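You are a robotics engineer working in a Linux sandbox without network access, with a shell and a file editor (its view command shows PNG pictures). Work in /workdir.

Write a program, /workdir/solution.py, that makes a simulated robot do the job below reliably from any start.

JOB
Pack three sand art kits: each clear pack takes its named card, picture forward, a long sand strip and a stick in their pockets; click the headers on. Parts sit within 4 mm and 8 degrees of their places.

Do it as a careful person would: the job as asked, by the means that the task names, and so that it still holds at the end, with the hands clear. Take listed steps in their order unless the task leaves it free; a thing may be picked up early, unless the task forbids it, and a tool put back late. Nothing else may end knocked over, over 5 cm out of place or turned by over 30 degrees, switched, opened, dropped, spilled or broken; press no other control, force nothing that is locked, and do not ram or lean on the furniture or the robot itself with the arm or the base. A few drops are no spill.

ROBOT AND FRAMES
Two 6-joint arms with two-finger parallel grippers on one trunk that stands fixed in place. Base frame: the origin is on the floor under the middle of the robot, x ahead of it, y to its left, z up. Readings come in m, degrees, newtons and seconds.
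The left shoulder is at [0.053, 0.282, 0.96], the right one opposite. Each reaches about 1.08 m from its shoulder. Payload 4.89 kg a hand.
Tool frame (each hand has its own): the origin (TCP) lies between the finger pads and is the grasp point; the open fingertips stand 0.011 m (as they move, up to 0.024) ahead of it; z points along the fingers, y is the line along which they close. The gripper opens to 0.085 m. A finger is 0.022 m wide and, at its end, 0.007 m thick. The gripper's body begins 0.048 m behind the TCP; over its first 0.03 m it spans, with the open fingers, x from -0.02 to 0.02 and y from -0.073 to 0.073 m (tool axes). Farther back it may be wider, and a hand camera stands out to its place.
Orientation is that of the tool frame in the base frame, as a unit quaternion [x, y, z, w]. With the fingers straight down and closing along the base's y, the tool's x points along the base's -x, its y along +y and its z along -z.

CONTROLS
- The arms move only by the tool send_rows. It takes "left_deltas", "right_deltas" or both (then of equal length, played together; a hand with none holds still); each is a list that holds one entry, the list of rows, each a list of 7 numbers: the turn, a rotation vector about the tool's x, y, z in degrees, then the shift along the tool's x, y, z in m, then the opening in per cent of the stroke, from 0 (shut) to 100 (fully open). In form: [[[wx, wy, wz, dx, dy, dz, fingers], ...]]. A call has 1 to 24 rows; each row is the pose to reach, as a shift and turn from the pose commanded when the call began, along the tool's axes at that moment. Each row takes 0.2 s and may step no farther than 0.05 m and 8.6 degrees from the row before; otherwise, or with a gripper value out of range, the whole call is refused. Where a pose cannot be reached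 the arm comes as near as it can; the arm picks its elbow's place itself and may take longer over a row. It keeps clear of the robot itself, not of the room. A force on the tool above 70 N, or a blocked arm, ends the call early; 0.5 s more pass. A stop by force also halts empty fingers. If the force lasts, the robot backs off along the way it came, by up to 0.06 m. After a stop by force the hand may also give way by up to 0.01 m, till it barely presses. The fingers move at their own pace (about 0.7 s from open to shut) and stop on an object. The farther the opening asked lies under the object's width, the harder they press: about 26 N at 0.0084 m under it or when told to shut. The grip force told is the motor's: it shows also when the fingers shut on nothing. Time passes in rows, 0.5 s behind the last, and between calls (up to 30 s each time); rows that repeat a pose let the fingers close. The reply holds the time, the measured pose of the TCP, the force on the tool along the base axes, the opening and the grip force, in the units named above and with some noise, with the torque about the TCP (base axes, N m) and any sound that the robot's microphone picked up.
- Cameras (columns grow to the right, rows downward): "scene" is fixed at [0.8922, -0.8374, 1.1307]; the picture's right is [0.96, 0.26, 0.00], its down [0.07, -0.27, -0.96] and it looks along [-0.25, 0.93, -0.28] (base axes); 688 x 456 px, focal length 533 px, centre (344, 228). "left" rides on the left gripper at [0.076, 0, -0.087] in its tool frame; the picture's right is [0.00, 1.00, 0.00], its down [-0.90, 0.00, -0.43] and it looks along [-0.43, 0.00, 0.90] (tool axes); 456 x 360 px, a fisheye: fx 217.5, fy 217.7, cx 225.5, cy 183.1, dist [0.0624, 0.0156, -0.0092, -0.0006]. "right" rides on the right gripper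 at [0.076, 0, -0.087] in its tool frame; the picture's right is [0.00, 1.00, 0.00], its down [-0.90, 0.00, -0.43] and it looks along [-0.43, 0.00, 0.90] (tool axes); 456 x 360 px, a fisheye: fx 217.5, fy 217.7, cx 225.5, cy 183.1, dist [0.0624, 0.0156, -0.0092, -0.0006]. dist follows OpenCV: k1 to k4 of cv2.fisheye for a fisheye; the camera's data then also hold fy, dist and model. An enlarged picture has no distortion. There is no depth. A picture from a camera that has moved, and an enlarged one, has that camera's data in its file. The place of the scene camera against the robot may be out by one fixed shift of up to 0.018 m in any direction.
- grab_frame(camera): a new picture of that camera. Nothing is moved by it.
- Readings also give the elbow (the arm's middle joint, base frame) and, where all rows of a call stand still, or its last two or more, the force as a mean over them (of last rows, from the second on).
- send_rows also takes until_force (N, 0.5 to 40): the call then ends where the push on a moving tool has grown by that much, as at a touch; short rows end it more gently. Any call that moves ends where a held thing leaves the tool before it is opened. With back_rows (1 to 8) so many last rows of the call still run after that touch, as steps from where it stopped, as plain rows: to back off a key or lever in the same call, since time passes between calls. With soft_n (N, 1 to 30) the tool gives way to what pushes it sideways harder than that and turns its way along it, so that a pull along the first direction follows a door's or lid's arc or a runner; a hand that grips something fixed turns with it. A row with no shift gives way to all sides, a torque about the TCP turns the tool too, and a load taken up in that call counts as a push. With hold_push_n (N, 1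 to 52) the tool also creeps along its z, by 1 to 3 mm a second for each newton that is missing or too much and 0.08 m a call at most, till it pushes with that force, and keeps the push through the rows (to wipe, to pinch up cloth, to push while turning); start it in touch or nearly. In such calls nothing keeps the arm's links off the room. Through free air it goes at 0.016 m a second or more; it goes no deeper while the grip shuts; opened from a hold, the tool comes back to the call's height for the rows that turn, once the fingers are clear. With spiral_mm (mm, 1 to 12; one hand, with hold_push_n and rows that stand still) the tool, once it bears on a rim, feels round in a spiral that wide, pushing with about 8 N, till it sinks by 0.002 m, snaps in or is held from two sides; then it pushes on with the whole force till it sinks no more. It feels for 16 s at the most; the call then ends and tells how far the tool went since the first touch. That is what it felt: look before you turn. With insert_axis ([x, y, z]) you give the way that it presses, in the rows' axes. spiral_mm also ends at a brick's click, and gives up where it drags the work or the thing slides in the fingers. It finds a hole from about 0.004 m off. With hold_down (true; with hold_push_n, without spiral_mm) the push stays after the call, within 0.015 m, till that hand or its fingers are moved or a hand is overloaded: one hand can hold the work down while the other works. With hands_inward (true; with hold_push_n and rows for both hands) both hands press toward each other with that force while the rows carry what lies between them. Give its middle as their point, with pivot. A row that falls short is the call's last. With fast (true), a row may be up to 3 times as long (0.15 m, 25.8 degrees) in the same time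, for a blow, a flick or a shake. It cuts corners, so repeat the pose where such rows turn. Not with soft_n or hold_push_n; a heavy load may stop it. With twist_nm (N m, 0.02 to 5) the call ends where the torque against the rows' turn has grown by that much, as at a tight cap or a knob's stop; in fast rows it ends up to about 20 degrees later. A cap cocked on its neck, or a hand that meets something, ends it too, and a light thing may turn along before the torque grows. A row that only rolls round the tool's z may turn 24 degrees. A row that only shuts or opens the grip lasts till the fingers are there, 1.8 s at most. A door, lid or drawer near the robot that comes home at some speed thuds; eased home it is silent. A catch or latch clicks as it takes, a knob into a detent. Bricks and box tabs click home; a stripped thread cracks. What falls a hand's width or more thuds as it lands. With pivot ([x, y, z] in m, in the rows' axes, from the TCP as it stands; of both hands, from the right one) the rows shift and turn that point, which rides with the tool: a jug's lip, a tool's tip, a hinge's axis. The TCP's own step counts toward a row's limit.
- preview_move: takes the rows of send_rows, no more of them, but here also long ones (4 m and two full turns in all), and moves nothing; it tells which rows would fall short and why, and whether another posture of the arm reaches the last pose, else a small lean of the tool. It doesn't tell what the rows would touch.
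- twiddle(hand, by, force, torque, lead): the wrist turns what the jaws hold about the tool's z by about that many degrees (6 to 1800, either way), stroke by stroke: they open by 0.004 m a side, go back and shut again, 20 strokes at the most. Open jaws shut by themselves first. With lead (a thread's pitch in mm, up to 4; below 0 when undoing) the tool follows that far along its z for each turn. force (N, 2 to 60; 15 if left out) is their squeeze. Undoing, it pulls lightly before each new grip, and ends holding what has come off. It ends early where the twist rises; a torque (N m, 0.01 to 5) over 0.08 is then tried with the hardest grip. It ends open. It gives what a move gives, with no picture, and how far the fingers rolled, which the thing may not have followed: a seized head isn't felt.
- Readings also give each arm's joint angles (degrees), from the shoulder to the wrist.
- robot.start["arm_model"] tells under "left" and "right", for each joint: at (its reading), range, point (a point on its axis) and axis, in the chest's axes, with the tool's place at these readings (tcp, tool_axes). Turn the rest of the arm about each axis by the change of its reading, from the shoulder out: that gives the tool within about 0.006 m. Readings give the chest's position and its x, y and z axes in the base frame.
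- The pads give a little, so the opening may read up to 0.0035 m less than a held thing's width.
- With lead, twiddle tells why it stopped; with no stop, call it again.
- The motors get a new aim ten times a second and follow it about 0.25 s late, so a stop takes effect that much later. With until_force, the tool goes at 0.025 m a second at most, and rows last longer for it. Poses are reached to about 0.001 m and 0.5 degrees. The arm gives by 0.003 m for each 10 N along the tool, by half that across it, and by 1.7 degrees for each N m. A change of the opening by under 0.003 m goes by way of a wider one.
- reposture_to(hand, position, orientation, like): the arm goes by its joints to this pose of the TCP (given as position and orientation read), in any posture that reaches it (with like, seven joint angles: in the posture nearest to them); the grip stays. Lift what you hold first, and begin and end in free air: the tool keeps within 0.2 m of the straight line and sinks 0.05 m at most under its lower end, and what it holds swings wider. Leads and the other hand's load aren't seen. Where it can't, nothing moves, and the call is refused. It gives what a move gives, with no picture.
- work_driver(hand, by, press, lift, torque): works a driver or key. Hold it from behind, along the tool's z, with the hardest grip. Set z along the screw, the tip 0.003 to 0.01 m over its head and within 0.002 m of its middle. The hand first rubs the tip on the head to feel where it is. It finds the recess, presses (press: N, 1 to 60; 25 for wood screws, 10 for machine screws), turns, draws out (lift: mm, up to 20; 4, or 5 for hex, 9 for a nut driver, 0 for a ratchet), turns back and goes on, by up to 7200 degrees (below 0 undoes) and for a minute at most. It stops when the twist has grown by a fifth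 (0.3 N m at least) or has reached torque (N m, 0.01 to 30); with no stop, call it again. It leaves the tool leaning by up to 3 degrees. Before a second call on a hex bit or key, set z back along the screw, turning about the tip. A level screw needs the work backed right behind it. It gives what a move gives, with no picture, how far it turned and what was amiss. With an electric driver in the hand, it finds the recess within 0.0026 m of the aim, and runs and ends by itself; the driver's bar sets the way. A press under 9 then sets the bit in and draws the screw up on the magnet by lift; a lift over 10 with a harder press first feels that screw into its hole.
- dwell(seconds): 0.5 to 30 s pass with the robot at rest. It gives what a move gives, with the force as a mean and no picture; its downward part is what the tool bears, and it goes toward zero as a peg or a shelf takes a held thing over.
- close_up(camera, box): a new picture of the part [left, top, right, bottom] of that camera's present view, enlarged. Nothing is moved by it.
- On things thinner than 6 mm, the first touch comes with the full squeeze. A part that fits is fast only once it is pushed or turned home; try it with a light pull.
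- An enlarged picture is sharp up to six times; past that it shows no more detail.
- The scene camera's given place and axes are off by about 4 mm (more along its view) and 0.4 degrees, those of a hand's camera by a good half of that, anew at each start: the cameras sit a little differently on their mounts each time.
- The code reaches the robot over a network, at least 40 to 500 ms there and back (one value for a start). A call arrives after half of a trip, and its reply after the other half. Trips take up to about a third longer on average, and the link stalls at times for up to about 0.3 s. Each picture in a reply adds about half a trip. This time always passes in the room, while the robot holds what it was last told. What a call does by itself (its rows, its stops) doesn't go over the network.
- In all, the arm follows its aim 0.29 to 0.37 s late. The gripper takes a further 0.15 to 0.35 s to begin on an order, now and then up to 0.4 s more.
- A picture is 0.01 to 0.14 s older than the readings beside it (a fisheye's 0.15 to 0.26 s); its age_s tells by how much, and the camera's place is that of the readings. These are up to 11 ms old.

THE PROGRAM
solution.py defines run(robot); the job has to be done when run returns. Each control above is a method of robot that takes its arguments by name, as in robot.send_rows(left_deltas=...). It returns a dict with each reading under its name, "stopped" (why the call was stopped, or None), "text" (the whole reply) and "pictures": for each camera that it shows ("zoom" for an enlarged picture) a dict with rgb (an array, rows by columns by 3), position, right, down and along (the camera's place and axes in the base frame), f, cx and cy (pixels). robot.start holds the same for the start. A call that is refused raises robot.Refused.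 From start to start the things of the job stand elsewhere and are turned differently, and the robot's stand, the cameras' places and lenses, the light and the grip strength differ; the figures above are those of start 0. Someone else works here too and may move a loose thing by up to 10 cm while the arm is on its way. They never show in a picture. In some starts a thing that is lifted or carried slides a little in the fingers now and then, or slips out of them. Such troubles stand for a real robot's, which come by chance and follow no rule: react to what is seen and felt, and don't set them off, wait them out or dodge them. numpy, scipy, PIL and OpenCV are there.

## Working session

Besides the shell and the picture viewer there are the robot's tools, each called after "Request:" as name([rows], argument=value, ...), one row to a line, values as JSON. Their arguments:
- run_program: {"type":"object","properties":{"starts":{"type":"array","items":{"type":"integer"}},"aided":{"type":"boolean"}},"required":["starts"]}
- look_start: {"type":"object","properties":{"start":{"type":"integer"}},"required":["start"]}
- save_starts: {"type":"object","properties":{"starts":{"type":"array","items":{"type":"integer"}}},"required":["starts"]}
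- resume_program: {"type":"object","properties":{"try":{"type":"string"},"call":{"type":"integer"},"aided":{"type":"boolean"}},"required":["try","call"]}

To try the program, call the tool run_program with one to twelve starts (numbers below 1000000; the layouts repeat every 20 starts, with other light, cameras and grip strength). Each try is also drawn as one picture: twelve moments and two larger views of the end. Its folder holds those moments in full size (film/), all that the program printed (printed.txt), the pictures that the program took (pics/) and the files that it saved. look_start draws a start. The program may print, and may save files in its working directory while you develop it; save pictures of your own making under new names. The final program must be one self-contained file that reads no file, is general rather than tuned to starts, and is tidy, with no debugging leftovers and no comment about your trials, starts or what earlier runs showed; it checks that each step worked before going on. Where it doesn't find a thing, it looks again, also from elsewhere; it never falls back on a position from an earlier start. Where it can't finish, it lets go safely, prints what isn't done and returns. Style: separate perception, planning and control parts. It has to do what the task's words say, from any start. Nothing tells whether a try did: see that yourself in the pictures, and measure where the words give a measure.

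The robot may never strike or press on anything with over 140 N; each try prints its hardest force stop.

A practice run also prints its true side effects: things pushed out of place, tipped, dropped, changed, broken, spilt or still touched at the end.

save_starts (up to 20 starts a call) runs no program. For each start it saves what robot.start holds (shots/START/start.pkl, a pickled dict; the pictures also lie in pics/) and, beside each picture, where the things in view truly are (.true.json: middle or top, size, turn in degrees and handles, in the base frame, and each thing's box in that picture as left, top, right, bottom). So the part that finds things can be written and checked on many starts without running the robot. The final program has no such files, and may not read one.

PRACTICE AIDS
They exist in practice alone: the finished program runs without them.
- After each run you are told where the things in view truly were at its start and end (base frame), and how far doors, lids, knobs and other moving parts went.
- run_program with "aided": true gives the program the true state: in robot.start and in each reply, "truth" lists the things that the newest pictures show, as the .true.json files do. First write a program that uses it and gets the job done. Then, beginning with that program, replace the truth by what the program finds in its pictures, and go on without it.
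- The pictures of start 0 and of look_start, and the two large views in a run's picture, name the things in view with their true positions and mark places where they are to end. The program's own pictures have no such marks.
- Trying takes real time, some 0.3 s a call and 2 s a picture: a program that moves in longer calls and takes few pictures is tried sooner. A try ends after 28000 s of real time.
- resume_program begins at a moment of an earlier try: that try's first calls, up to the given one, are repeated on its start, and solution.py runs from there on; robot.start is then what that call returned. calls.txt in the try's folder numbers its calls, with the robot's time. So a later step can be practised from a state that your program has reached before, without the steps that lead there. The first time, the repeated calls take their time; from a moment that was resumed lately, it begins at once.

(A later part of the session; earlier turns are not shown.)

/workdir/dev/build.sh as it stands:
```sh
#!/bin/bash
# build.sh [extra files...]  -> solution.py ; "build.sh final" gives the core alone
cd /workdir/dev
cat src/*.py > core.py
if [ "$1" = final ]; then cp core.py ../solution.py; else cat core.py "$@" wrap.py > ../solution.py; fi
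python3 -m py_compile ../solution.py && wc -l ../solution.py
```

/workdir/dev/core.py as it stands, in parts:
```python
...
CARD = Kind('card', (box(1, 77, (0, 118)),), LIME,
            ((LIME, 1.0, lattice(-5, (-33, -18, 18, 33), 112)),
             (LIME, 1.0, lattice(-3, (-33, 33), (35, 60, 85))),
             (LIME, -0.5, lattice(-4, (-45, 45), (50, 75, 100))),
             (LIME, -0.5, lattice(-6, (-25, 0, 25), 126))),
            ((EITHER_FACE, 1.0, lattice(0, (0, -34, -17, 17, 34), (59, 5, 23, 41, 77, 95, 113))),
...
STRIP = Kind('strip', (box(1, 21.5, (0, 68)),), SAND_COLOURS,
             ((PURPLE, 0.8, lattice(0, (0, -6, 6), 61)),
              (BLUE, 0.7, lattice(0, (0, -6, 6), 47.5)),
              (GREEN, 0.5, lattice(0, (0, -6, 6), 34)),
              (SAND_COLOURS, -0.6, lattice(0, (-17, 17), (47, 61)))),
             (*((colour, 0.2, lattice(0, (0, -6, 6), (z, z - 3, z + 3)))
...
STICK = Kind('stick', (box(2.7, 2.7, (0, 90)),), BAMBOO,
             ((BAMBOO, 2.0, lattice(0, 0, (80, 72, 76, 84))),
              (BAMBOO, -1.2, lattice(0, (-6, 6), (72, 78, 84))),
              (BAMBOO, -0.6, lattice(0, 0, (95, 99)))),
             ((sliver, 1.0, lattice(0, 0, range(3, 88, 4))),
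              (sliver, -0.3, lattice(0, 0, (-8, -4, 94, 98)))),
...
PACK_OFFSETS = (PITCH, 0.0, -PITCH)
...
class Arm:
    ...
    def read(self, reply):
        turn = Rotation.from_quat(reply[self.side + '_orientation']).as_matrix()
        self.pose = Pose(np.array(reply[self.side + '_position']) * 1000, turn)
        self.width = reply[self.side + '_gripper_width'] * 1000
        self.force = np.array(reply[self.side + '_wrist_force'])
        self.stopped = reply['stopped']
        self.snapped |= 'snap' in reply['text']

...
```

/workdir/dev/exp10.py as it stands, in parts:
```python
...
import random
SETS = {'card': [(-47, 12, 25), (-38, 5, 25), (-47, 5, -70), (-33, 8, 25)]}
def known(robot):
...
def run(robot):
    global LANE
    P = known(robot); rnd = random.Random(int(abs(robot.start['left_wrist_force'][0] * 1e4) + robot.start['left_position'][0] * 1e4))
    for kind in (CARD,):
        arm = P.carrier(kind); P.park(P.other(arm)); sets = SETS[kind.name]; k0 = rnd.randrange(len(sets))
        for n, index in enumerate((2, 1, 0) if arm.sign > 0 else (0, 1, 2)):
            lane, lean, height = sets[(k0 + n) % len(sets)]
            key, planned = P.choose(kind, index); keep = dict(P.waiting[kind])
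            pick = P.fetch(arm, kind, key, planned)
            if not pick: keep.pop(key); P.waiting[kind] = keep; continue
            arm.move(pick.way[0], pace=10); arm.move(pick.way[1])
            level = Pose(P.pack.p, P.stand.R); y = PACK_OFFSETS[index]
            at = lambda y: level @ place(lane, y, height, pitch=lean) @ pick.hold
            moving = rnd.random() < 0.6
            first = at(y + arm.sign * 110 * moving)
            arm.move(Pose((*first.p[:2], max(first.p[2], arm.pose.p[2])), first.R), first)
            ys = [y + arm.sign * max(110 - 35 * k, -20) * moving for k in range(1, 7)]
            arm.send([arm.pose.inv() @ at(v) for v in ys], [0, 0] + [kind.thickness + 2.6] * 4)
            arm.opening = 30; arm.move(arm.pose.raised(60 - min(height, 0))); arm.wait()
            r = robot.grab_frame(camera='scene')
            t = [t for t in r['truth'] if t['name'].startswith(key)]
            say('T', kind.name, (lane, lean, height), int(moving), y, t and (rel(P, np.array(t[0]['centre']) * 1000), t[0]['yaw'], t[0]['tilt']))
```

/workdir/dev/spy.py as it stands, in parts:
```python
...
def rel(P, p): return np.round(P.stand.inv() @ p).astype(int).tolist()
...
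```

Request:
run_program(starts=[520,521,523,526,528,529,530,532,533,534], aided=true)

```text
start 520: the program ran to its end; ended at 64 s after 34 calls; force stops 0; side effects: none; picture: runs/043_start520/film.png
truly, at the start (base frame, m): fish card middle [0.759, 0.42, 0.824], turned -90.0 degrees; car card middle [0.815, 0.342, 0.824], turned -90.0 degrees; deer card middle [0.703, 0.498, 0.824], turned -90.0 degrees; long sand strip middle [0.702, -0.095, 0.798], turned -90.0 degrees; long bamboo stick middle [0.704, -0.139, 0.809], turned -90.0 degrees; long sand strip middle [0.762, -0.095, 0.798], turned -90.0 degrees; long bamboo stick middle [0.764, -0.139, 0.809], turned -90.0 degrees; long sand strip middle [0.822, -0.095, 0.798], turned -90.0 degrees; long bamboo stick middle [0.824, -0.139, 0.809], turned -90.0 degrees; red header middle [0.881, -0.175, 0.781], turned -116.0 degrees; red header middle [0.893, -0.309, 0.781], turned 95.0 degrees; red header middle [0.756, -0.225, 0.781], turned 57.0 degrees; clear triple pack middle [0.756, 0.115, 0.829], turned -90.0 degrees; small usb plug middle [0.846, 0.077, 0.763], turned -30.0 degrees
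truly, at the end (base frame, m): fish card middle [0.735, 0.197, 0.818], turned -90.0 degrees; car card middle [0.729, 0.096, 0.816], turned -88.0 degrees; deer card middle [0.735, 0.002, 0.818], turned -90.0 degrees; long sand strip middle [0.702, -0.095, 0.798], turned -90.0 degrees; long bamboo stick middle [0.704, -0.139, 0.809], turned -90.0 degrees; long sand strip middle [0.762, -0.095, 0.798], turned -90.0 degrees; long bamboo stick middle [0.764, -0.139, 0.809], turned -90.0 degrees; long sand strip middle [0.822, -0.095, 0.798], turned -90.0 degrees; long bamboo stick middle [0.824, -0.139, 0.809], turned -90.0 degrees; red header middle [0.881, -0.175, 0.781], turned -116.0 degrees; red header middle [0.893, -0.309, 0.781], turned 95.0 degrees; red header middle [0.756, -0.225, 0.781], turned 57.0 degrees; clear triple pack middle [0.758, 0.115, 0.829], turned -90.0 degrees; small usb plug middle [0.846, 0.077, 0.763], turned -30.0 degrees; usb lead middle [0.953, 0.133, 0.762]; large usb plug middle [0.955, 0.304, 0.763], turned -90.0 degrees

start 521: the program ran to its end; ended at 73 s after 34 calls; force stops 0; side effects: kit card fish on the floor; picture: runs/043_start521/film.png
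truly, at the start (base frame, m): fish card middle [0.709, 0.42, 0.824], turned -90.0 degrees; car card middle [0.765, 0.342, 0.824], turned -90.0 degrees; deer card middle [0.653, 0.498, 0.824], turned -90.0 degrees; long sand strip middle [0.652, -0.095, 0.798], turned -90.0 degrees; long bamboo stick middle [0.654, -0.139, 0.809], turned -90.0 degrees; long sand strip middle [0.712, -0.095, 0.798], turned -90.0 degrees; long bamboo stick middle [0.714, -0.139, 0.809], turned -90.0 degrees; long sand strip middle [0.772, -0.095, 0.798], turned -90.0 degrees; long bamboo stick middle [0.774, -0.139, 0.809], turned -90.0 degrees; red header middle [0.709, -0.244, 0.781], turned -24.0 degrees; red header middle [0.803, -0.346, 0.781], turned -48.0 degrees; red header middle [0.833, -0.208, 0.781], turned 83.0 degrees; clear triple pack middle [0.706, 0.115, 0.829], turned -90.0 degrees
truly, at the end (base frame, m): fish card middle [-0.194, 0.483, 0.001], turned 160.0 degrees; car card middle [0.685, 0.112, 0.818], turned -90.0 degrees; deer card middle [0.678, -0.001, 0.815], turned -88.0 degrees; long sand strip middle [0.652, -0.095, 0.798], turned -90.0 degrees; long bamboo stick middle [0.654, -0.139, 0.809], turned -90.0 degrees; long sand strip middle [0.712, -0.095, 0.798], turned -90.0 degrees; long bamboo stick middle [0.714, -0.139, 0.809], turned -90.0 degrees; long sand strip middle [0.772, -0.095, 0.798], turned -90.0 degrees; long bamboo stick middle [0.774, -0.139, 0.809], turned -90.0 degrees; red header middle [0.709, -0.244, 0.781], turned -24.0 degrees; red header middle [0.803, -0.346, 0.781], turned -48.0 degrees; red header middle [0.833, -0.208, 0.781], turned 83.0 degrees; clear triple pack middle [0.708, 0.115, 0.829], turned -90.0 degrees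; small usb plug middle [0.796, 0.077, 0.763], turned -30.0 degrees; usb lead middle [0.903, 0.133, 0.762]; large usb plug middle [0.905, 0.304, 0.763], turned -90.0 degrees

start 523: the program ran to its end; ended at 72 s after 34 calls; force stops 0; side effects: none; picture: runs/043_start523/film.png
truly, at the start (base frame, m): fish card middle [0.659, 0.27, 0.824], turned -90.0 degrees; car card middle [0.715, 0.192, 0.824], turned -90.0 degrees; deer card middle [0.603, 0.348, 0.824], turned -90.0 degrees; long sand strip middle [0.602, -0.245, 0.798], turned -90.0 degrees; long bamboo stick middle [0.604, -0.289, 0.809], turned -90.0 degrees; long sand strip middle [0.662, -0.245, 0.798], turned -90.0 degrees; long bamboo stick middle [0.664, -0.289, 0.809], turned -90.0 degrees; long sand strip middle [0.722, -0.245, 0.798], turned -90.0 degrees; long bamboo stick middle [0.724, -0.289, 0.809], turned -90.0 degrees; red header middle [0.796, -0.26, 0.781], turned 87.0 degrees; red header middle [0.653, -0.442, 0.781], turned 102.0 degrees; red header middle [0.781, -0.374, 0.781], turned 91.0 degrees; clear triple pack middle [0.656, -0.035, 0.829], turned -90.0 degrees; small usb plug middle [0.746, -0.073, 0.763], turned -30.0 degrees
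truly, at the end (base frame, m): fish card middle [0.634, 0.047, 0.817], turned -87.0 degrees; car card middle [0.629, -0.055, 0.816], turned -88.0 degrees; deer card middle [0.634, -0.152, 0.817], turned -87.0 degrees; long sand strip middle [0.602, -0.245, 0.798], turned -90.0 degrees; long bamboo stick middle [0.604, -0.289, 0.809], turned -90.0 degrees; long sand strip middle [0.662, -0.245, 0.798], turned -90.0 degrees; long bamboo stick middle [0.664, -0.289, 0.809], turned -90.0 degrees; long sand strip middle [0.722, -0.245, 0.798], turned -90.0 degrees; long bamboo stick middle [0.724, -0.289, 0.809], turned -90.0 degrees; red header middle [0.796, -0.26, 0.781], turned 87.0 degrees; red header middle [0.653, -0.442, 0.781], turned 102.0 degrees; red header middle [0.781, -0.374, 0.781], turned 91.0 degrees; clear triple pack middle [0.658, -0.035, 0.829], turned -90.0 degrees; small usb plug middle [0.746, -0.073, 0.763], turned -30.0 degrees; usb lead middle [0.853, -0.017, 0.762]; large usb plug middle [0.855, 0.155, 0.763], turned -90.0 degrees

start 526: the program ran to its end; ended at 69 s after 34 calls; force stops 0; side effects: kit card car on the floor; picture: runs/043_start526/film.png
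truly, at the start (base frame, m): fish card middle [0.709, 0.42, 0.824], turned -90.0 degrees; car card middle [0.765, 0.342, 0.824], turned -90.0 degrees; deer card middle [0.653, 0.498, 0.824], turned -90.0 degrees; long sand strip middle [0.652, -0.095, 0.798], turned -90.0 degrees; long bamboo stick middle [0.654, -0.139, 0.809], turned -90.0 degrees; long sand strip middle [0.712, -0.095, 0.798], turned -90.0 degrees; long bamboo stick middle [0.714, -0.139, 0.809], turned -90.0 degrees; long sand strip middle [0.772, -0.095, 0.798], turned -90.0 degrees; long bamboo stick middle [0.774, -0.139, 0.809], turned -90.0 degrees; red header middle [0.642, -0.257, 0.781], turned 102.0 degrees; red header middle [0.734, -0.213, 0.781], turned 17.0 degrees; red header middle [0.841, -0.259, 0.781], turned -88.0 degrees; clear triple pack middle [0.706, 0.115, 0.829], turned -90.0 degrees
truly, at the end (base frame, m): fish card middle [0.684, 0.21, 0.817], turned -89.0 degrees; car card middle [0.547, 0.303, 0.001], turned 109.0 degrees; deer card middle [0.685, 0.012, 0.818], turned -90.0 degrees; long sand strip middle [0.652, -0.095, 0.798], turned -90.0 degrees; long bamboo stick middle [0.654, -0.139, 0.809], turned -90.0 degrees; long sand strip middle [0.712, -0.095, 0.798], turned -90.0 degrees; long bamboo stick middle [0.714, -0.139, 0.809], turned -90.0 degrees; long sand strip middle [0.772, -0.095, 0.798], turned -90.0 degrees; long bamboo stick middle [0.774, -0.139, 0.809], turned -90.0 degrees; red header middle [0.642, -0.257, 0.781], turned 102.0 degrees; red header middle [0.734, -0.213, 0.781], turned 17.0 degrees; red header middle [0.841, -0.259, 0.781], turned -88.0 degrees; clear triple pack middle [0.708, 0.115, 0.829], turned -90.0 degrees;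 small usb plug middle [0.796, 0.077, 0.763], turned -30.0 degrees; usb lead middle [0.903, 0.133, 0.762]; large usb plug middle [0.905, 0.304, 0.763], turned -90.0 degrees

start 528: the program ran to its end; ended at 67 s after 34 calls; force stops 0; side effects: kit card car on the floor; picture: runs/043_start528/film.png
truly, at the start (base frame, m): fish card middle [0.759, 0.32, 0.824], turned -90.0 degrees; car card middle [0.815, 0.242, 0.824], turned -90.0 degrees; deer card middle [0.703, 0.398, 0.824], turned -90.0 degrees; long sand strip middle [0.702, -0.195, 0.798], turned -90.0 degrees; long bamboo stick middle [0.704, -0.239, 0.809], turned -90.0 degrees; long sand strip middle [0.762, -0.195, 0.798], turned -90.0 degrees; long bamboo stick middle [0.764, -0.239, 0.809], turned -90.0 degrees; long sand strip middle [0.822, -0.195, 0.798], turned -90.0 degrees; long bamboo stick middle [0.824, -0.239, 0.809], turned -90.0 degrees; red header middle [0.726, -0.321, 0.781], turned 11.0 degrees; red header middle [0.728, -0.449, 0.781], turned 137.0 degrees; red header middle [0.883, -0.391, 0.781], turned -119.0 degrees; clear triple pack middle [0.756, 0.015, 0.829], turned -90.0 degrees
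truly, at the end (base frame, m): fish card middle [0.733, 0.092, 0.817], turned -90.0 degrees; car card middle [0.233, 0.268, 0.001], turned 44.0 degrees; deer card middle [0.735, -0.085, 0.818], turned -90.0 degrees; long sand strip middle [0.702, -0.195, 0.798], turned -90.0 degrees; long bamboo stick middle [0.704, -0.239, 0.809], turned -90.0 degrees; long sand strip middle [0.762, -0.195, 0.798], turned -90.0 degrees; long bamboo stick middle [0.764, -0.239, 0.809], turned -90.0 degrees; long sand strip middle [0.822, -0.195, 0.798], turned -90.0 degrees; long bamboo stick middle [0.824, -0.239, 0.809], turned -90.0 degrees; red header middle [0.726, -0.321, 0.781], turned 11.0 degrees; red header middle [0.728, -0.449, 0.781], turned 137.0 degrees; red header middle [0.883, -0.391, 0.781], turned -119.0 degrees; clear triple pack middle [0.758, 0.015, 0.829], turned -90.0 degrees; small usb plug middle [0.846, -0.023, 0.763], turned -30.0 degrees; usb lead middle [0.953, 0.033, 0.762]; large usb plug middle [0.955, 0.204, 0.763], turned -90.0 degrees

start 529: the program ran to its end; ended at 70 s after 34 calls; force stops 0; side effects: none; picture: runs/043_start529/film.png
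truly, at the start (base frame, m): fish card middle [0.659, 0.27, 0.824], turned -90.0 degrees; car card middle [0.715, 0.192, 0.824], turned -90.0 degrees; deer card middle [0.603, 0.348, 0.824], turned -90.0 degrees; long sand strip middle [0.602, -0.245, 0.798], turned -90.0 degrees; long bamboo stick middle [0.604, -0.289, 0.809], turned -90.0 degrees; long sand strip middle [0.662, -0.245, 0.798], turned -90.0 degrees; long bamboo stick middle [0.664, -0.289, 0.809], turned -90.0 degrees; long sand strip middle [0.722, -0.245, 0.798], turned -90.0 degrees; long bamboo stick middle [0.724, -0.289, 0.809], turned -90.0 degrees; red header middle [0.778, -0.204, 0.781], turned 122.0 degrees; red header middle [0.649, -0.437, 0.781], turned -53.0 degrees; red header middle [0.785, -0.453, 0.781], turned 88.0 degrees; clear triple pack middle [0.656, -0.035, 0.829], turned -90.0 degrees; green mat middle [0.898, -0.364, 0.761]; small usb plug middle [0.746, -0.073, 0.763], turned -30.0 degrees; large usb plug middle [0.855, 0.154, 0.763], turned -90.0 degrees
truly, at the end (base frame, m): fish card middle [0.634, 0.045, 0.817], turned -88.0 degrees; car card middle [0.626, -0.053, 0.815], turned -87.0 degrees; deer card middle [0.632, -0.151, 0.817], turned -89.0 degrees; long sand strip middle [0.602, -0.245, 0.798], turned -90.0 degrees; long bamboo stick middle [0.604, -0.289, 0.809], turned -90.0 degrees; long sand strip middle [0.662, -0.245, 0.798], turned -90.0 degrees; long bamboo stick middle [0.664, -0.289, 0.809], turned -90.0 degrees; long sand strip middle [0.722, -0.245, 0.798], turned -90.0 degrees; long bamboo stick middle [0.724, -0.289, 0.809], turned -90.0 degrees; red header middle [0.778, -0.204, 0.781], turned 122.0 degrees; red header middle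 [0.649, -0.437, 0.781], turned -53.0 degrees; red header middle [0.785, -0.453, 0.781], turned 88.0 degrees; clear triple pack middle [0.658, -0.035, 0.829], turned -90.0 degrees; small usb plug middle [0.746, -0.073, 0.763], turned -30.0 degrees; usb lead middle [0.853, -0.017, 0.762]; large usb plug middle [0.855, 0.154, 0.763], turned -90.0 degrees

start 530: the program ran to its end; ended at 69 s after 37 calls; force stops 0; side effects: none; picture: runs/043_start530/film.png
truly, at the start (base frame, m): fish card middle [0.709, 0.37, 0.824], turned -90.0 degrees; car card middle [0.765, 0.292, 0.824], turned -90.0 degrees; deer card middle [0.653, 0.448, 0.824], turned -90.0 degrees; long sand strip middle [0.652, -0.145, 0.798], turned -90.0 degrees; long bamboo stick middle [0.654, -0.189, 0.809], turned -90.0 degrees; long sand strip middle [0.712, -0.145, 0.798], turned -90.0 degrees; long bamboo stick middle [0.714, -0.189, 0.809], turned -90.0 degrees; long sand strip middle [0.772, -0.145, 0.798], turned -90.0 degrees; long bamboo stick middle [0.774, -0.189, 0.809], turned -90.0 degrees; red header middle [0.725, -0.325, 0.781], turned 55.0 degrees; red header middle [0.828, -0.218, 0.781], turned 76.0 degrees; red header middle [0.825, -0.06, 0.781], turned -4.0 degrees; clear triple pack middle [0.706, 0.065, 0.829], turned -90.0 degrees; large usb plug middle [0.905, 0.254, 0.763], turned -90.0 degrees; small usb plug middle [0.796, 0.027, 0.763], turned -30.0 degrees; small bowl middle [0.96, 0.33, 0.785], turned -90.0 degrees
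truly, at the end (base frame, m): fish card middle [0.685, 0.142, 0.818], turned -90.0 degrees; car card middle [0.677, 0.044, 0.816], turned -92.0 degrees; deer card middle [0.684, -0.028, 0.817], turned -91.0 degrees; long sand strip middle [0.652, -0.145, 0.798], turned -90.0 degrees; long bamboo stick middle [0.654, -0.189, 0.809], turned -90.0 degrees; long sand strip middle [0.712, -0.145, 0.798], turned -90.0 degrees; long bamboo stick middle [0.714, -0.189, 0.809], turned -90.0 degrees; long sand strip middle [0.772, -0.145, 0.798], turned -90.0 degrees; long bamboo stick middle [0.774, -0.189, 0.809], turned -90.0 degrees; red header middle [0.725, -0.325, 0.781], turned 55.0 degrees; red header middle [0.828, -0.218, 0.781], turned 76.0 degrees; red header middle [0.825, -0.06, 0.781], turned -4.0 degrees; clear triple pack middle [0.708, 0.065, 0.829], turned -90.0 degrees; small usb plug middle [0.796, 0.027, 0.763], turned -30.0 degrees; usb lead middle [0.903, 0.083, 0.762]; large usb plug middle [0.905, 0.254, 0.763], turned -90.0 degrees

start 532: the program ran to its end; ended at 68 s after 34 calls; force stops 0; side effects: none; picture: runs/043_start532/film.png
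truly, at the start (base frame, m): fish card middle [0.759, 0.27, 0.824], turned -90.0 degrees; car card middle [0.815, 0.192, 0.824], turned -90.0 degrees; deer card middle [0.703, 0.348, 0.824], turned -90.0 degrees; long sand strip middle [0.702, -0.245, 0.798], turned -90.0 degrees; long bamboo stick middle [0.704, -0.289, 0.809], turned -90.0 degrees; long sand strip middle [0.762, -0.245, 0.798], turned -90.0 degrees; long bamboo stick middle [0.764, -0.289, 0.809], turned -90.0 degrees; long sand strip middle [0.822, -0.245, 0.798], turned -90.0 degrees; long bamboo stick middle [0.824, -0.289, 0.809], turned -90.0 degrees; red header middle [0.699, -0.389, 0.781], turned -88.0 degrees; red header middle [0.827, -0.37, 0.781], turned -3.0 degrees; red header middle [0.844, -0.454, 0.781], turned -115.0 degrees; clear triple pack middle [0.756, -0.035, 0.829], turned -90.0 degrees
truly, at the end (base frame, m): fish card middle [0.729, -0.05, 0.794], turned 180.0 degrees; car card middle [0.678, -0.162, 0.769], turned -177.0 degrees; deer card middle [0.729, -0.13, 0.816], turned -87.0 degrees; long sand strip middle [0.702, -0.245, 0.798], turned -90.0 degrees; long bamboo stick middle [0.704, -0.289, 0.809], turned -90.0 degrees; long sand strip middle [0.762, -0.245, 0.798], turned -90.0 degrees; long bamboo stick middle [0.764, -0.289, 0.809], turned -90.0 degrees; long sand strip middle [0.822, -0.245, 0.798], turned -90.0 degrees; long bamboo stick middle [0.824, -0.289, 0.809], turned -90.0 degrees; red header middle [0.699, -0.389, 0.781], turned -88.0 degrees; red header middle [0.827, -0.37, 0.781], turned -3.0 degrees; red header middle [0.844, -0.454, 0.781], turned -115.0 degrees; clear triple pack middle [0.758, -0.035, 0.829], turned -90.0 degrees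; small usb plug middle [0.846, -0.073, 0.763], turned -30.0 degrees; usb lead middle [0.953, -0.017, 0.762]; large usb plug middle [0.955, 0.154, 0.763], turned -90.0 degrees

start 533: the program ran to its end; ended at 69 s after 34 calls; force stops 0; side effects: none; picture: runs/043_start533/film.png
truly, at the start (base frame, m): fish card middle [0.759, 0.22, 0.824], turned -90.0 degrees; car card middle [0.815, 0.142, 0.824], turned -90.0 degrees; deer card middle [0.703, 0.298, 0.824], turned -90.0 degrees; long sand strip middle [0.702, -0.295, 0.798], turned -90.0 degrees; long bamboo stick middle [0.704, -0.339, 0.809], turned -90.0 degrees; long sand strip middle [0.762, -0.295, 0.798], turned -90.0 degrees; long bamboo stick middle [0.764, -0.339, 0.809], turned -90.0 degrees; long sand strip middle [0.822, -0.295, 0.798], turned -90.0 degrees; long bamboo stick middle [0.824, -0.339, 0.809], turned -90.0 degrees; red header middle [0.695, -0.432, 0.781], turned -89.0 degrees; red header middle [0.763, -0.432, 0.781], turned -87.0 degrees; red header middle [0.848, -0.474, 0.781], turned 66.0 degrees; clear triple pack middle [0.756, -0.085, 0.829], turned -90.0 degrees
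truly, at the end (base frame, m): fish card middle [0.734, 0.012, 0.818], turned -90.0 degrees; car card middle [0.728, -0.105, 0.815], turned -89.0 degrees; deer card middle [0.734, -0.202, 0.817], turned -89.0 degrees; long sand strip middle [0.702, -0.295, 0.798], turned -90.0 degrees; long bamboo stick middle [0.704, -0.339, 0.809], turned -90.0 degrees; long sand strip middle [0.762, -0.295, 0.798], turned -90.0 degrees; long bamboo stick middle [0.764, -0.339, 0.809], turned -90.0 degrees; long sand strip middle [0.822, -0.295, 0.798], turned -90.0 degrees; long bamboo stick middle [0.824, -0.339, 0.809], turned -90.0 degrees; red header middle [0.695, -0.432, 0.781], turned -89.0 degrees; red header middle [0.763, -0.432, 0.781], turned -87.0 degrees; red header middle [0.848, -0.474, 0.781], turned 66.0 degrees; clear triple pack middle [0.758, -0.085, 0.829], turned -90.0 degrees; small usb plug middle [0.846, -0.123, 0.763], turned -30.0 degrees; usb lead middle [0.953, -0.067, 0.762]; large usb plug middle [0.955, 0.105, 0.763], turned -90.0 degrees
truly, parts that move: yellow tray right inner wall turns from 90 (shut) to 0 (open) degrees: 0 at the start, 0 to 0 on the way, 0 at the end

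start 534: the program ran to its end; ended at 74 s after 37 calls; force stops 0; side effects: none; picture: runs/043_start534/film.png
truly, at the start (base frame, m): fish card middle [0.759, 0.32, 0.824], turned -90.0 degrees; car card middle [0.815, 0.242, 0.824], turned -90.0 degrees; deer card middle [0.703, 0.398, 0.824], turned -90.0 degrees; long sand strip middle [0.702, -0.195, 0.798], turned -90.0 degrees; long bamboo stick middle [0.704, -0.239, 0.809], turned -90.0 degrees; long sand strip middle [0.762, -0.195, 0.798], turned -90.0 degrees; long bamboo stick middle [0.764, -0.239, 0.809], turned -90.0 degrees; long sand strip middle [0.822, -0.195, 0.798], turned -90.0 degrees; long bamboo stick middle [0.824, -0.239, 0.809], turned -90.0 degrees; red header middle [0.893, -0.247, 0.781], turned -79.0 degrees; red header middle [0.815, -0.323, 0.781], turned 97.0 degrees; red header middle [0.734, -0.397, 0.781], turned 33.0 degrees; clear triple pack middle [0.756, 0.015, 0.829], turned -90.0 degrees
truly, at the end (base frame, m): fish card middle [0.725, 0.07, 0.815], turned -92.0 degrees; car card middle [0.727, 0.015, 0.815], turned -90.0 degrees; deer card middle [0.735, -0.102, 0.818], turned -90.0 degrees; long sand strip middle [0.702, -0.195, 0.798], turned -90.0 degrees; long bamboo stick middle [0.704, -0.239, 0.809], turned -90.0 degrees; long sand strip middle [0.762, -0.195, 0.798], turned -90.0 degrees; long bamboo stick middle [0.764, -0.239, 0.809], turned -90.0 degrees; long sand strip middle [0.822, -0.195, 0.798], turned -90.0 degrees; long bamboo stick middle [0.824, -0.239, 0.809], turned -90.0 degrees; red header middle [0.893, -0.247, 0.781], turned -79.0 degrees; red header middle [0.815, -0.323, 0.781], turned 97.0 degrees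; red header middle [0.734, -0.397, 0.781], turned 33.0 degrees; clear triple pack middle [0.758, 0.015, 0.829], turned -90.0 degrees; small usb plug middle [0.846, -0.023, 0.763], turned -30.0 degrees; usb lead middle [0.953, 0.033, 0.762]; large usb plug middle [0.955, 0.204, 0.763], turned -90.0 degrees
```

```bash
cd /workdir/runs; grep -H " T " 043*/said.txt | sed -E 's/043_start([0-9]+).said.txt:[0-9]+ T (.*)/\2 \1/' | sort
```

```text
card (-33, 8, 25) 0 -97.0 ([-21, -100, 31], -90.0, 13) 528
card (-33, 8, 25) 0 -97.0 ([-21, -103, 31], -90.0, 13) 526
card (-33, 8, 25) 0 0.0 ([-21, -3, 31], -90.0, 13) 521
card (-33, 8, 25) 0 97.0 ([-22, 97, 31], -90.0, 14) 533
card (-33, 8, 25) 1 0.0 ([-79, -127, -17], -177.0, 90) 532
card (-33, 8, 25) 1 97.0 ([-21, 77, 31], -90.0, 13) 530
card (-33, 8, 25) 1 97.0 ([-21, 82, 31], -90.0, 13) 520
card (-33, 8, 25) 1 97.0 ([-22, 80, 30], -88.0, 15) 529
card (-33, 8, 25) 1 97.0 ([-22, 82, 30], -87.0, 15) 523
card (-33, 8, 25) 1 97.0 ([-31, 55, 28], -92.0, 22) 534
card (-38, 5, 25) 0 -97.0 ([-22, -93, 31], -90.0, 13) 530
card (-38, 5, 25) 0 97.0 ([-22, 95, 30], -89.0, 14) 526
card (-38, 5, 25) 1 -97.0 ([-22, -117, 30], -87.0, 15) 523
card (-38, 5, 25) 1 -97.0 ([-23, -113, 31], -90.0, 11) 520
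card (-38, 5, 25) 1 -97.0 ([-23, -117, 31], -89.0, 12) 533
card (-38, 5, 25) 1 -97.0 ([-23, -117, 31], -90.0, 11) 534
card (-38, 5, 25) 1 -97.0 ([-24, -116, 30], -89.0, 16) 529
card (-38, 5, 25) 1 97.0 ([-23, 77, 30], -90.0, 15) 528
card (-47, 12, 25) 0 0.0 ([-159, 188, -786], 109.0, 90) 526
card (-47, 12, 25) 0 97.0 ([-900, 368, -786], 160.0, 90) 521
card (-47, 12, 25) 1 0.0 ([-523, 253, -786], 44.0, 90) 528
card (-47, 12, 25) 1 97.0 ([-27, -15, 7], 180.0, 90) 532
card (-47, 5, -70) 0 -97.0 ([-29, -96, 28], -90.0, 21) 532
card (-47, 5, -70) 0 0.0 ([-29, 0, 28], -90.0, 21) 534
card (-47, 5, -70) 1 -97.0 ([-28, -116, 28], -88.0, 21) 521
card (-47, 5, -70) 1 0.0 ([-27, -19, 29], -88.0, 20) 520
card (-47, 5, -70) 1 0.0 ([-27, -20, 29], -88.0, 20) 523
card (-47, 5, -70) 1 0.0 ([-28, -20, 28], -89.0, 21) 533
card (-47, 5, -70) 1 0.0 ([-29, -21, 29], -92.0, 20) 530
card (-47, 5, -70) 1 0.0 ([-30, -18, 28], -87.0, 23) 529
```

```bash
cd /workdir/dev; python3 - <<'EOF'
s=open('exp10.py').read()
s=s.replace("SETS = {'card': [(-47, 12, 25), (-38, 5, 25), (-47, 5, -70), (-33, 8, 25)]}","SETS = {'strip': [(-47, 12, 25), (-40, 5, 25), (-54, 5, 25)], 'stick': [(-47, 12, 25), (-40, 5, 25), (-54, 5, 25)]}\nSEEN = []")
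s=s.replace("for kind in (CARD,):","for kind in (STRIP, STICK):")
s=s.replace("y = PACK_OFFSETS[index]","y = 130 - 45 * n if kind is STRIP else -10 - 50 * n")
s=s.replace("""            r = robot.grab_frame(camera='scene')
            t = [t for t in r['truth'] if t['name'].startswith(key)]
""","""            T = robot.grab_frame(camera='scene')['truth'] + robot.grab_frame(camera='right')['truth']
            t = [t for t in T if kind.name in t['name'] and (t['tilt'] > 3 or rel(P, np.array(t['centre']) * 1000)[1] > -190) and all(np.linalg.norm(np.array(t['centre']) - c) > 0.006 for c in SEEN)]
            t.sort(key=lambda t: abs(rel(P, np.array(t['centre']) * 1000)[1] - y))
            SEEN.extend(np.array(u['centre']) for u in t)
""")
open('exp11.py','w').write(s)
EOF
./build.sh spy.py exp11.py
```

```text
1960 ../solution.py
```

Request:
run_program(starts=[540,541,543,546,548,549,550,552], aided=true)

```text
start 540: the program ran to its end; ended at 128 s after 73 calls; force stops 0; side effects: none; picture: runs/044_start540/film.png
truly, at the start (base frame, m): fish card middle [0.759, 0.42, 0.824], turned -90.0 degrees; car card middle [0.815, 0.342, 0.824], turned -90.0 degrees; deer card middle [0.703, 0.498, 0.824], turned -90.0 degrees; long sand strip middle [0.702, -0.095, 0.798], turned -90.0 degrees; long bamboo stick middle [0.704, -0.139, 0.809], turned -90.0 degrees; long sand strip middle [0.762, -0.095, 0.798], turned -90.0 degrees; long bamboo stick middle [0.764, -0.139, 0.809], turned -90.0 degrees; long sand strip middle [0.822, -0.095, 0.798], turned -90.0 degrees; long bamboo stick middle [0.824, -0.139, 0.809], turned -90.0 degrees; red header middle [0.881, -0.175, 0.781], turned -116.0 degrees; red header middle [0.893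, -0.309, 0.781], turned 95.0 degrees; red header middle [0.756, -0.225, 0.781], turned 57.0 degrees; clear triple pack middle [0.756, 0.115, 0.829], turned -90.0 degrees
truly, at the end (base frame, m): fish card middle [0.759, 0.42, 0.824], turned -90.0 degrees; car card middle [0.815, 0.342, 0.824], turned -90.0 degrees; deer card middle [0.703, 0.498, 0.824], turned -90.0 degrees; long sand strip middle [0.748, 0.318, 0.768], turned 168.0 degrees; long bamboo stick middle [0.702, 0.059, 0.761], turned -22.0 degrees; long sand strip middle [0.713, 0.216, 0.763], turned -5.0 degrees; long bamboo stick middle [0.726, 0.053, 0.787], turned 154.0 degrees; long sand strip middle [0.701, 0.26, 0.767], turned 159.0 degrees; long bamboo stick middle [0.701, -0.029, 0.761], turned 23.0 degrees; red header middle [0.881, -0.175, 0.781], turned -116.0 degrees; red header middle [0.893, -0.309, 0.781], turned 95.0 degrees; red header middle [0.756, -0.225, 0.781], turned 57.0 degrees; clear triple pack middle [0.756, 0.115, 0.829], turned -90.0 degrees; small usb plug middle [0.846, 0.077, 0.763], turned -30.0 degrees; usb lead middle [0.953, 0.133, 0.762]

start 541: the program ran to its end; ended at 131 s after 73 calls; force stops 0; side effects: kit strip on the floor; picture: runs/044_start541/film.png
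truly, at the start (base frame, m): fish card middle [0.709, 0.42, 0.824], turned -90.0 degrees; car card middle [0.765, 0.342, 0.824], turned -90.0 degrees; deer card middle [0.653, 0.498, 0.824], turned -90.0 degrees; long sand strip middle [0.652, -0.095, 0.798], turned -90.0 degrees; long bamboo stick middle [0.654, -0.139, 0.809], turned -90.0 degrees; long sand strip middle [0.712, -0.095, 0.798], turned -90.0 degrees; long bamboo stick middle [0.714, -0.139, 0.809], turned -90.0 degrees; long sand strip middle [0.772, -0.095, 0.798], turned -90.0 degrees; long bamboo stick middle [0.774, -0.139, 0.809], turned -90.0 degrees; red header middle [0.709, -0.244, 0.781], turned -24.0 degrees; red header middle [0.803, -0.346, 0.781], turned -48.0 degrees; red header middle [0.833, -0.208, 0.781], turned 83.0 degrees; clear triple pack middle [0.706, 0.115, 0.829], turned -90.0 degrees; small usb plug middle [0.796, 0.077, 0.763], turned -30.0 degrees
truly, at the end (base frame, m): fish card middle [0.709, 0.42, 0.824], turned -90.0 degrees; car card middle [0.765, 0.342, 0.824], turned -90.0 degrees; deer card middle [0.653, 0.498, 0.824], turned -90.0 degrees; long sand strip middle [0.573, 0.123, 0.003], turned -155.0 degrees; long bamboo stick middle [0.659, 0.185, 0.766], turned 161.0 degrees; long sand strip middle [0.631, 0.204, 0.763], turned -82.0 degrees; long bamboo stick middle [0.673, 0.092, 0.761], turned 180.0 degrees; long sand strip middle [0.604, 0.169, 0.771], turned -179.0 degrees; long bamboo stick middle [0.642, 0.059, 0.761], turned -155.0 degrees; red header middle [0.709, -0.244, 0.781], turned -24.0 degrees; red header middle [0.803, -0.346, 0.781], turned -48.0 degrees; red header middle [0.833, -0.208, 0.781], turned 83.0 degrees; clear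 triple pack middle [0.705, 0.115, 0.829], turned -90.0 degrees; small usb plug middle [0.796, 0.077, 0.763], turned -30.0 degrees; usb lead middle [0.903, 0.133, 0.762]

start 543: the program ran to its end; ended at 161 s after 73 calls; force stops 0; side effects: none; picture: runs/044_start543/film.png
truly, at the start (base frame, m): fish card middle [0.659, 0.27, 0.824], turned -90.0 degrees; car card middle [0.715, 0.192, 0.824], turned -90.0 degrees; deer card middle [0.603, 0.348, 0.824], turned -90.0 degrees; long sand strip middle [0.602, -0.245, 0.798], turned -90.0 degrees; long bamboo stick middle [0.604, -0.289, 0.809], turned -90.0 degrees; long sand strip middle [0.662, -0.245, 0.798], turned -90.0 degrees; long bamboo stick middle [0.664, -0.289, 0.809], turned -90.0 degrees; long sand strip middle [0.722, -0.245, 0.798], turned -90.0 degrees; long bamboo stick middle [0.724, -0.289, 0.809], turned -90.0 degrees; red header middle [0.796, -0.26, 0.781], turned 87.0 degrees; red header middle [0.653, -0.442, 0.781], turned 102.0 degrees; red header middle [0.781, -0.374, 0.781], turned 91.0 degrees; clear triple pack middle [0.656, -0.035, 0.829], turned -90.0 degrees; green mat middle [0.898, -0.364, 0.761]; small usb plug middle [0.746, -0.073, 0.763], turned -30.0 degrees; large usb plug middle [0.855, 0.154, 0.763], turned -90.0 degrees
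truly, at the end (base frame, m): fish card middle [0.659, 0.27, 0.824], turned -90.0 degrees; car card middle [0.715, 0.192, 0.824], turned -90.0 degrees; deer card middle [0.603, 0.348, 0.824], turned -90.0 degrees; long sand strip middle [0.549, 0.039, 0.763], turned -140.0 degrees; long bamboo stick middle [0.591, -0.027, 0.767], turned 55.0 degrees; long sand strip middle [0.593, 0.042, 0.763], turned -117.0 degrees; long bamboo stick middle [0.598, -0.032, 0.77], turned -2.0 degrees; long sand strip middle [0.591, -0.026, 0.763], turned -134.0 degrees; long bamboo stick middle [0.649, -0.211, 0.761], turned 90.0 degrees; red header middle [0.796, -0.26, 0.781], turned 87.0 degrees; red header middle [0.653, -0.442, 0.781], turned 102.0 degrees; red header middle [0.781, -0.374, 0.781], turned 91.0 degrees; clear triple pack middle [0.656, -0.035, 0.829], turned -90.0 degrees; small usb plug middle [0.746, -0.073, 0.763], turned -30.0 degrees; bottle middle [0.67, 0.561, 0.778], turned 180.0 degrees; usb lead middle [0.853, -0.017, 0.762]

start 546: the program ran to its end; ended at 142 s after 73 calls; force stops 0; side effects: kit strip on the floor; picture: runs/044_start546/film.png
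truly, at the start (base frame, m): fish card middle [0.709, 0.42, 0.824], turned -90.0 degrees; car card middle [0.765, 0.342, 0.824], turned -90.0 degrees; deer card middle [0.653, 0.498, 0.824], turned -90.0 degrees; long sand strip middle [0.652, -0.095, 0.798], turned -90.0 degrees; long bamboo stick middle [0.654, -0.139, 0.809], turned -90.0 degrees; long sand strip middle [0.712, -0.095, 0.798], turned -90.0 degrees; long bamboo stick middle [0.714, -0.139, 0.809], turned -90.0 degrees; long sand strip middle [0.772, -0.095, 0.798], turned -90.0 degrees; long bamboo stick middle [0.774, -0.139, 0.809], turned -90.0 degrees; red header middle [0.642, -0.257, 0.781], turned 102.0 degrees; red header middle [0.734, -0.213, 0.781], turned 17.0 degrees; red header middle [0.841, -0.259, 0.781], turned -88.0 degrees; clear triple pack middle [0.706, 0.115, 0.829], turned -90.0 degrees; small usb plug middle [0.796, 0.077, 0.763], turned -30.0 degrees; usb lead middle [0.903, 0.133, 0.762]; large usb plug middle [0.905, 0.304, 0.763], turned -90.0 degrees
truly, at the end (base frame, m): fish card middle [0.709, 0.42, 0.824], turned -90.0 degrees; car card middle [0.765, 0.342, 0.824], turned -90.0 degrees; deer card middle [0.653, 0.498, 0.824], turned -90.0 degrees; long sand strip middle [0.627, 0.238, 0.763], turned -97.0 degrees; long bamboo stick middle [0.645, 0.149, 0.767], turned -36.0 degrees; long sand strip middle [0.644, 0.167, 0.763], turned 168.0 degrees; long bamboo stick middle [0.655, 0.006, 0.761], turned 159.0 degrees; long sand strip middle [-0.987, 0.305, 0.003], turned 103.0 degrees; long bamboo stick middle [0.665, 0.043, 0.764], turned 24.0 degrees; red header middle [0.642, -0.257, 0.781], turned 102.0 degrees; red header middle [0.734, -0.213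, 0.781], turned 17.0 degrees; red header middle [0.841, -0.259, 0.781], turned -88.0 degrees; clear triple pack middle [0.708, 0.115, 0.829], turned -90.0 degrees; small usb plug middle [0.796, 0.077, 0.763], turned -30.0 degrees; usb lead middle [0.903, 0.133, 0.762]

start 548: the program ran to its end; ended at 147 s after 73 calls; force stops 0; side effects: none; picture: runs/044_start548/film.png
truly, at the start (base frame, m): fish card middle [0.759, 0.32, 0.824], turned -90.0 degrees; car card middle [0.815, 0.242, 0.824], turned -90.0 degrees; deer card middle [0.703, 0.398, 0.824], turned -90.0 degrees; long sand strip middle [0.702, -0.195, 0.798], turned -90.0 degrees; long bamboo stick middle [0.704, -0.239, 0.809], turned -90.0 degrees; long sand strip middle [0.762, -0.195, 0.798], turned -90.0 degrees; long bamboo stick middle [0.764, -0.239, 0.809], turned -90.0 degrees; long sand strip middle [0.822, -0.195, 0.798], turned -90.0 degrees; long bamboo stick middle [0.824, -0.239, 0.809], turned -90.0 degrees; red header middle [0.726, -0.321, 0.781], turned 11.0 degrees; red header middle [0.728, -0.449, 0.781], turned 137.0 degrees; red header middle [0.883, -0.391, 0.781], turned -119.0 degrees; clear triple pack middle [0.756, 0.015, 0.829], turned -90.0 degrees
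truly, at the end (base frame, m): fish card middle [0.759, 0.32, 0.824], turned -90.0 degrees; car card middle [0.815, 0.242, 0.824], turned -90.0 degrees; deer card middle [0.703, 0.398, 0.824], turned -90.0 degrees; long sand strip middle [0.671, 0.121, 0.763], turned -72.0 degrees; long bamboo stick middle [0.706, -0.043, 0.761], turned -25.0 degrees; long sand strip middle [0.726, 0.113, 0.789], turned -90.0 degrees; long bamboo stick middle [0.708, -0.059, 0.764], turned 11.0 degrees; long sand strip middle [0.648, 0.043, 0.763], turned -95.0 degrees; long bamboo stick middle [0.711, -0.021, 0.764], turned -175.0 degrees; red header middle [0.726, -0.321, 0.781], turned 11.0 degrees; red header middle [0.728, -0.449, 0.781], turned 137.0 degrees; red header middle [0.883, -0.391, 0.781], turned -119.0 degrees; clear triple pack middle [0.755, 0.015, 0.829], turned -90.0 degrees; small usb plug middle [0.846, -0.023, 0.763], turned -30.0 degrees; usb lead middle [0.953, 0.033, 0.762]; bottle middle [0.77, 0.611, 0.778], turned 180.0 degrees

start 549: the program ran to its end; ended at 150 s after 73 calls; force stops 0; side effects: none; picture: runs/044_start549/film.png
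truly, at the start (base frame, m): fish card middle [0.659, 0.27, 0.824], turned -90.0 degrees; car card middle [0.715, 0.192, 0.824], turned -90.0 degrees; deer card middle [0.603, 0.348, 0.824], turned -90.0 degrees; long sand strip middle [0.602, -0.245, 0.798], turned -90.0 degrees; long bamboo stick middle [0.604, -0.289, 0.809], turned -90.0 degrees; long sand strip middle [0.662, -0.245, 0.798], turned -90.0 degrees; long bamboo stick middle [0.664, -0.289, 0.809], turned -90.0 degrees; long sand strip middle [0.722, -0.245, 0.798], turned -90.0 degrees; long bamboo stick middle [0.724, -0.289, 0.809], turned -90.0 degrees; red header middle [0.778, -0.204, 0.781], turned 122.0 degrees; red header middle [0.649, -0.437, 0.781], turned -53.0 degrees; red header middle [0.785, -0.453, 0.781], turned 88.0 degrees; clear triple pack middle [0.656, -0.035, 0.829], turned -90.0 degrees
truly, at the end (base frame, m): fish card middle [0.659, 0.27, 0.824], turned -90.0 degrees; car card middle [0.715, 0.192, 0.824], turned -90.0 degrees; deer card middle [0.603, 0.348, 0.824], turned -90.0 degrees; long sand strip middle [0.599, 0.089, 0.776], turned -98.0 degrees; long bamboo stick middle [0.571, -0.004, 0.761], turned 32.0 degrees; long sand strip middle [0.555, -0.011, 0.763], turned -142.0 degrees; long bamboo stick middle [0.585, -0.03, 0.764], turned -151.0 degrees; long sand strip middle [0.598, 0.026, 0.776], turned -87.0 degrees; long bamboo stick middle [0.595, -0.187, 0.761], turned 149.0 degrees; red header middle [0.778, -0.204, 0.781], turned 122.0 degrees; red header middle [0.649, -0.437, 0.781], turned -53.0 degrees; red header middle [0.785, -0.453, 0.781], turned 88.0 degrees; clear triple pack middle [0.655, -0.035, 0.829], turned -90.0 degrees;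 small usb plug middle [0.746, -0.073, 0.763], turned -30.0 degrees; bottle middle [0.67, 0.561, 0.778], turned 180.0 degrees; usb lead middle [0.853, -0.017, 0.762]

start 550: the program ran to its end; ended at 125 s after 73 calls; force stops 0; side effects: kit strip on the floor; picture: runs/044_start550/film.png
truly, at the start (base frame, m): fish card middle [0.709, 0.37, 0.824], turned -90.0 degrees; car card middle [0.765, 0.292, 0.824], turned -90.0 degrees; deer card middle [0.653, 0.448, 0.824], turned -90.0 degrees; long sand strip middle [0.652, -0.145, 0.798], turned -90.0 degrees; long bamboo stick middle [0.654, -0.189, 0.809], turned -90.0 degrees; long sand strip middle [0.712, -0.145, 0.798], turned -90.0 degrees; long bamboo stick middle [0.714, -0.189, 0.809], turned -90.0 degrees; long sand strip middle [0.772, -0.145, 0.798], turned -90.0 degrees; long bamboo stick middle [0.774, -0.189, 0.809], turned -90.0 degrees; red header middle [0.725, -0.325, 0.781], turned 55.0 degrees; red header middle [0.828, -0.218, 0.781], turned 76.0 degrees; red header middle [0.825, -0.06, 0.781], turned -4.0 degrees; clear triple pack middle [0.706, 0.065, 0.829], turned -90.0 degrees
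truly, at the end (base frame, m): fish card middle [0.709, 0.37, 0.824], turned -90.0 degrees; car card middle [0.765, 0.292, 0.824], turned -90.0 degrees; deer card middle [0.653, 0.448, 0.824], turned -90.0 degrees; long sand strip middle [0.613, 0.203, 0.763], turned 113.0 degrees; long bamboo stick middle [0.63, 0.115, 0.767], turned -146.0 degrees; long sand strip middle [0.644, 0.166, 0.003], turned -136.0 degrees; long bamboo stick middle [0.648, -0.01, 0.761], turned -25.0 degrees; long sand strip middle [0.652, 0.126, 0.763], turned -32.0 degrees; long bamboo stick middle [0.635, 0.033, 0.761], turned -170.0 degrees; red header middle [0.725, -0.325, 0.781], turned 55.0 degrees; red header middle [0.828, -0.218, 0.781], turned 76.0 degrees; red header middle [0.825, -0.06, 0.781], turned -4.0 degrees; clear triple pack middle [0.705, 0.065, 0.829], turned -90.0 degrees; small usb plug middle [0.796, 0.027, 0.763], turned -30.0 degrees; usb lead middle [0.903, 0.083, 0.762]; bottle middle [0.72, 0.661, 0.778], turned 180.0 degrees

start 552: the program ran to its end; ended at 124 s after 73 calls; force stops 0; side effects: none; picture: runs/044_start552/film.png
truly, at the start (base frame, m): fish card middle [0.759, 0.27, 0.824], turned -90.0 degrees; car card middle [0.815, 0.192, 0.824], turned -90.0 degrees; deer card middle [0.703, 0.348, 0.824], turned -90.0 degrees; long sand strip middle [0.702, -0.245, 0.798], turned -90.0 degrees; long bamboo stick middle [0.704, -0.289, 0.809], turned -90.0 degrees; long sand strip middle [0.762, -0.245, 0.798], turned -90.0 degrees; long bamboo stick middle [0.764, -0.289, 0.809], turned -90.0 degrees; long sand strip middle [0.822, -0.245, 0.798], turned -90.0 degrees; long bamboo stick middle [0.824,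 -0.289, 0.809], turned -90.0 degrees; red header middle [0.699, -0.389, 0.781], turned -88.0 degrees; red header middle [0.827, -0.37, 0.781], turned -3.0 degrees; red header middle [0.844, -0.454, 0.781], turned -115.0 degrees; clear triple pack middle [0.756, -0.035, 0.829], turned -90.0 degrees
truly, at the end (base frame, m): fish card middle [0.759, 0.27, 0.824], turned -90.0 degrees; car card middle [0.815, 0.192, 0.824], turned -90.0 degrees; deer card middle [0.703, 0.348, 0.824], turned -90.0 degrees; long sand strip middle [0.644, 0.293, 0.763], turned 16.0 degrees; long bamboo stick middle [0.694, 0.003, 0.761], turned -47.0 degrees; long sand strip middle [0.68, 0.086, 0.763], turned 93.0 degrees; long bamboo stick middle [0.676, -0.042, 0.761], turned -128.0 degrees; long sand strip middle [0.675, 0.049, 0.766], turned -146.0 degrees; long bamboo stick middle [0.822, -0.317, 0.78], turned 7.0 degrees; red header middle [0.699, -0.389, 0.781], turned -88.0 degrees; red header middle [0.827, -0.37, 0.781], turned -3.0 degrees; red header middle [0.844, -0.454, 0.781], turned -115.0 degrees; clear triple pack middle [0.756, -0.035, 0.829], turned -90.0 degrees; small usb plug middle [0.846, -0.073, 0.763], turned -30.0 degrees; usb lead middle [0.953, -0.017, 0.762]; bottle middle [0.77, 0.561, 0.778], turned 180.0 degrees
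```

```bash
cd /workdir/runs; grep -H " T " 044*/said.txt | sed -E 's/044_start([0-9]+).said.txt:[0-9]+ T (.*)/\2 \1/' | sort
```

```text
stick (-40, 5, 25) 0 -10 [] 543
stick (-40, 5, 25) 0 -110 ([66, -282, -7], 7.0, 116) 552
stick (-40, 5, 25) 0 -60 ([-51, -109, -26], 159.0, 90) 546
stick (-40, 5, 25) 1 -10 ([-85, 31, -26], 32.0, 90) 549
stick (-40, 5, 25) 1 -110 ([-64, -56, -26], -155.0, 90) 541
stick (-40, 5, 25) 1 -60 ([-30, -62, 0], 154.0, 55) 540
stick (-40, 5, 25) 1 -60 ([-48, -74, -23], 11.0, 93) 548
stick (-40, 5, 25) 1 -60 ([-58, -75, -26], -25.0, 90) 550
stick (-47, 12, 25) 0 -10 ([-50, -58, -26], -25.0, 90) 548
stick (-47, 12, 25) 0 -10 ([-51, -57, -26], -18.0, 90) 540
stick (-47, 12, 25) 0 -110 ([-61, -152, -26], 149.0, 90) 549
stick (-47, 12, 25) 0 -110 ([-7, -176, -26], 90.0, 90) 543
stick (-47, 12, 25) 1 -10 ([-61, 34, -20], -36.0, 90) 546
stick (-47, 12, 25) 1 -10 ([-76, 50, -20], -146.0, 98) 550
stick (-47, 12, 25) 1 -60 ([-33, -23, -26], 180.0, 90) 541
stick (-47, 12, 25) 1 -60 ([-80, -7, -26], -128.0, 90) 552
stick (-54, 5, 25) 0 -110 ([-55, -144, -26], 23.0, 90) 540
stick (-54, 5, 25) 1 -10 ([-47, 70, -21], 161.0, 83) 541
stick (-54, 5, 25) 1 -10 ([-62, 38, -26], -47.0, 90) 552
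stick (-54, 5, 25) 1 -110 ([-41, -72, -23], 24.0, 94) 546
stick (-54, 5, 25) 1 -110 ([-45, -36, -23], -175.0, 93) 548
stick (-54, 5, 25) 1 -110 ([-71, -32, -26], -170.0, 90) 550
stick (-54, 5, 25) 1 -60 ([-58, 3, -17], -2.0, 90) 543
stick (-54, 5, 25) 1 -60 ([-71, 5, -23], -151.0, 86) 549
strip (-40, 5, 25) 0 85 ([-43, 101, -24], -5.0, 90) 540
strip (-40, 5, 25) 0 85 ([-76, 121, -24], 93.0, 90) 552
strip (-40, 5, 25) 1 130 ([-79, 123, -24], -97.0, 90) 546
strip (-40, 5, 25) 1 40 ([-101, 24, -24], -142.0, 90) 549
strip (-40, 5, 25) 1 40 ([-54, 61, -24], -32.0, 90) 550
strip (-40, 5, 25) 1 85 ([-30, 98, 2], -90.0, 34) 548
strip (-40, 5, 25) 1 85 ([-63, 77, -24], -117.0, 90) 543
strip (-40, 5, 25) 1 85 ([-75, 89, -24], -82.0, 90) 541
strip (-47, 12, 25) 0 130 ([-75, 69, -24], 157.0, 90) 543
strip (-47, 12, 25) 0 130 ([-8, 203, -19], 168.0, 90) 540
strip (-47, 12, 25) 1 130 ([-108, 69, -24], -135.0, 90) 541
strip (-47, 12, 25) 1 130 ([-112, 328, -24], 16.0, 90) 552
strip (-47, 12, 25) 1 130 ([-82, 105, -24], -73.0, 90) 548
strip (-47, 12, 25) 1 40 ([-1693, 190, -784], 103.0, 90) 546
strip (-47, 12, 25) 1 85 ([-62, 101, -784], -136.0, 90) 550
strip (-47, 12, 25) 1 85 ([-73, 34, -24], -149.0, 90) 549
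strip (-54, 5, 25) 0 130 ([-93, 138, -24], 113.0, 90) 550
strip (-54, 5, 25) 0 40 ([-55, 145, -20], 159.0, 90) 540
strip (-54, 5, 25) 0 40 ([-65, 9, -24], -134.0, 90) 543
strip (-54, 5, 25) 0 85 ([-62, 52, -24], 168.0, 90) 546
strip (-54, 5, 25) 1 130 ([-57, 124, -11], -98.0, 66) 549
strip (-54, 5, 25) 1 40 ([-102, 54, -16], -179.0, 90) 541
strip (-54, 5, 25) 1 40 ([-108, 28, -24], -95.0, 90) 548
strip (-54, 5, 25) 1 40 ([-81, 84, -21], -146.0, 85) 552
```

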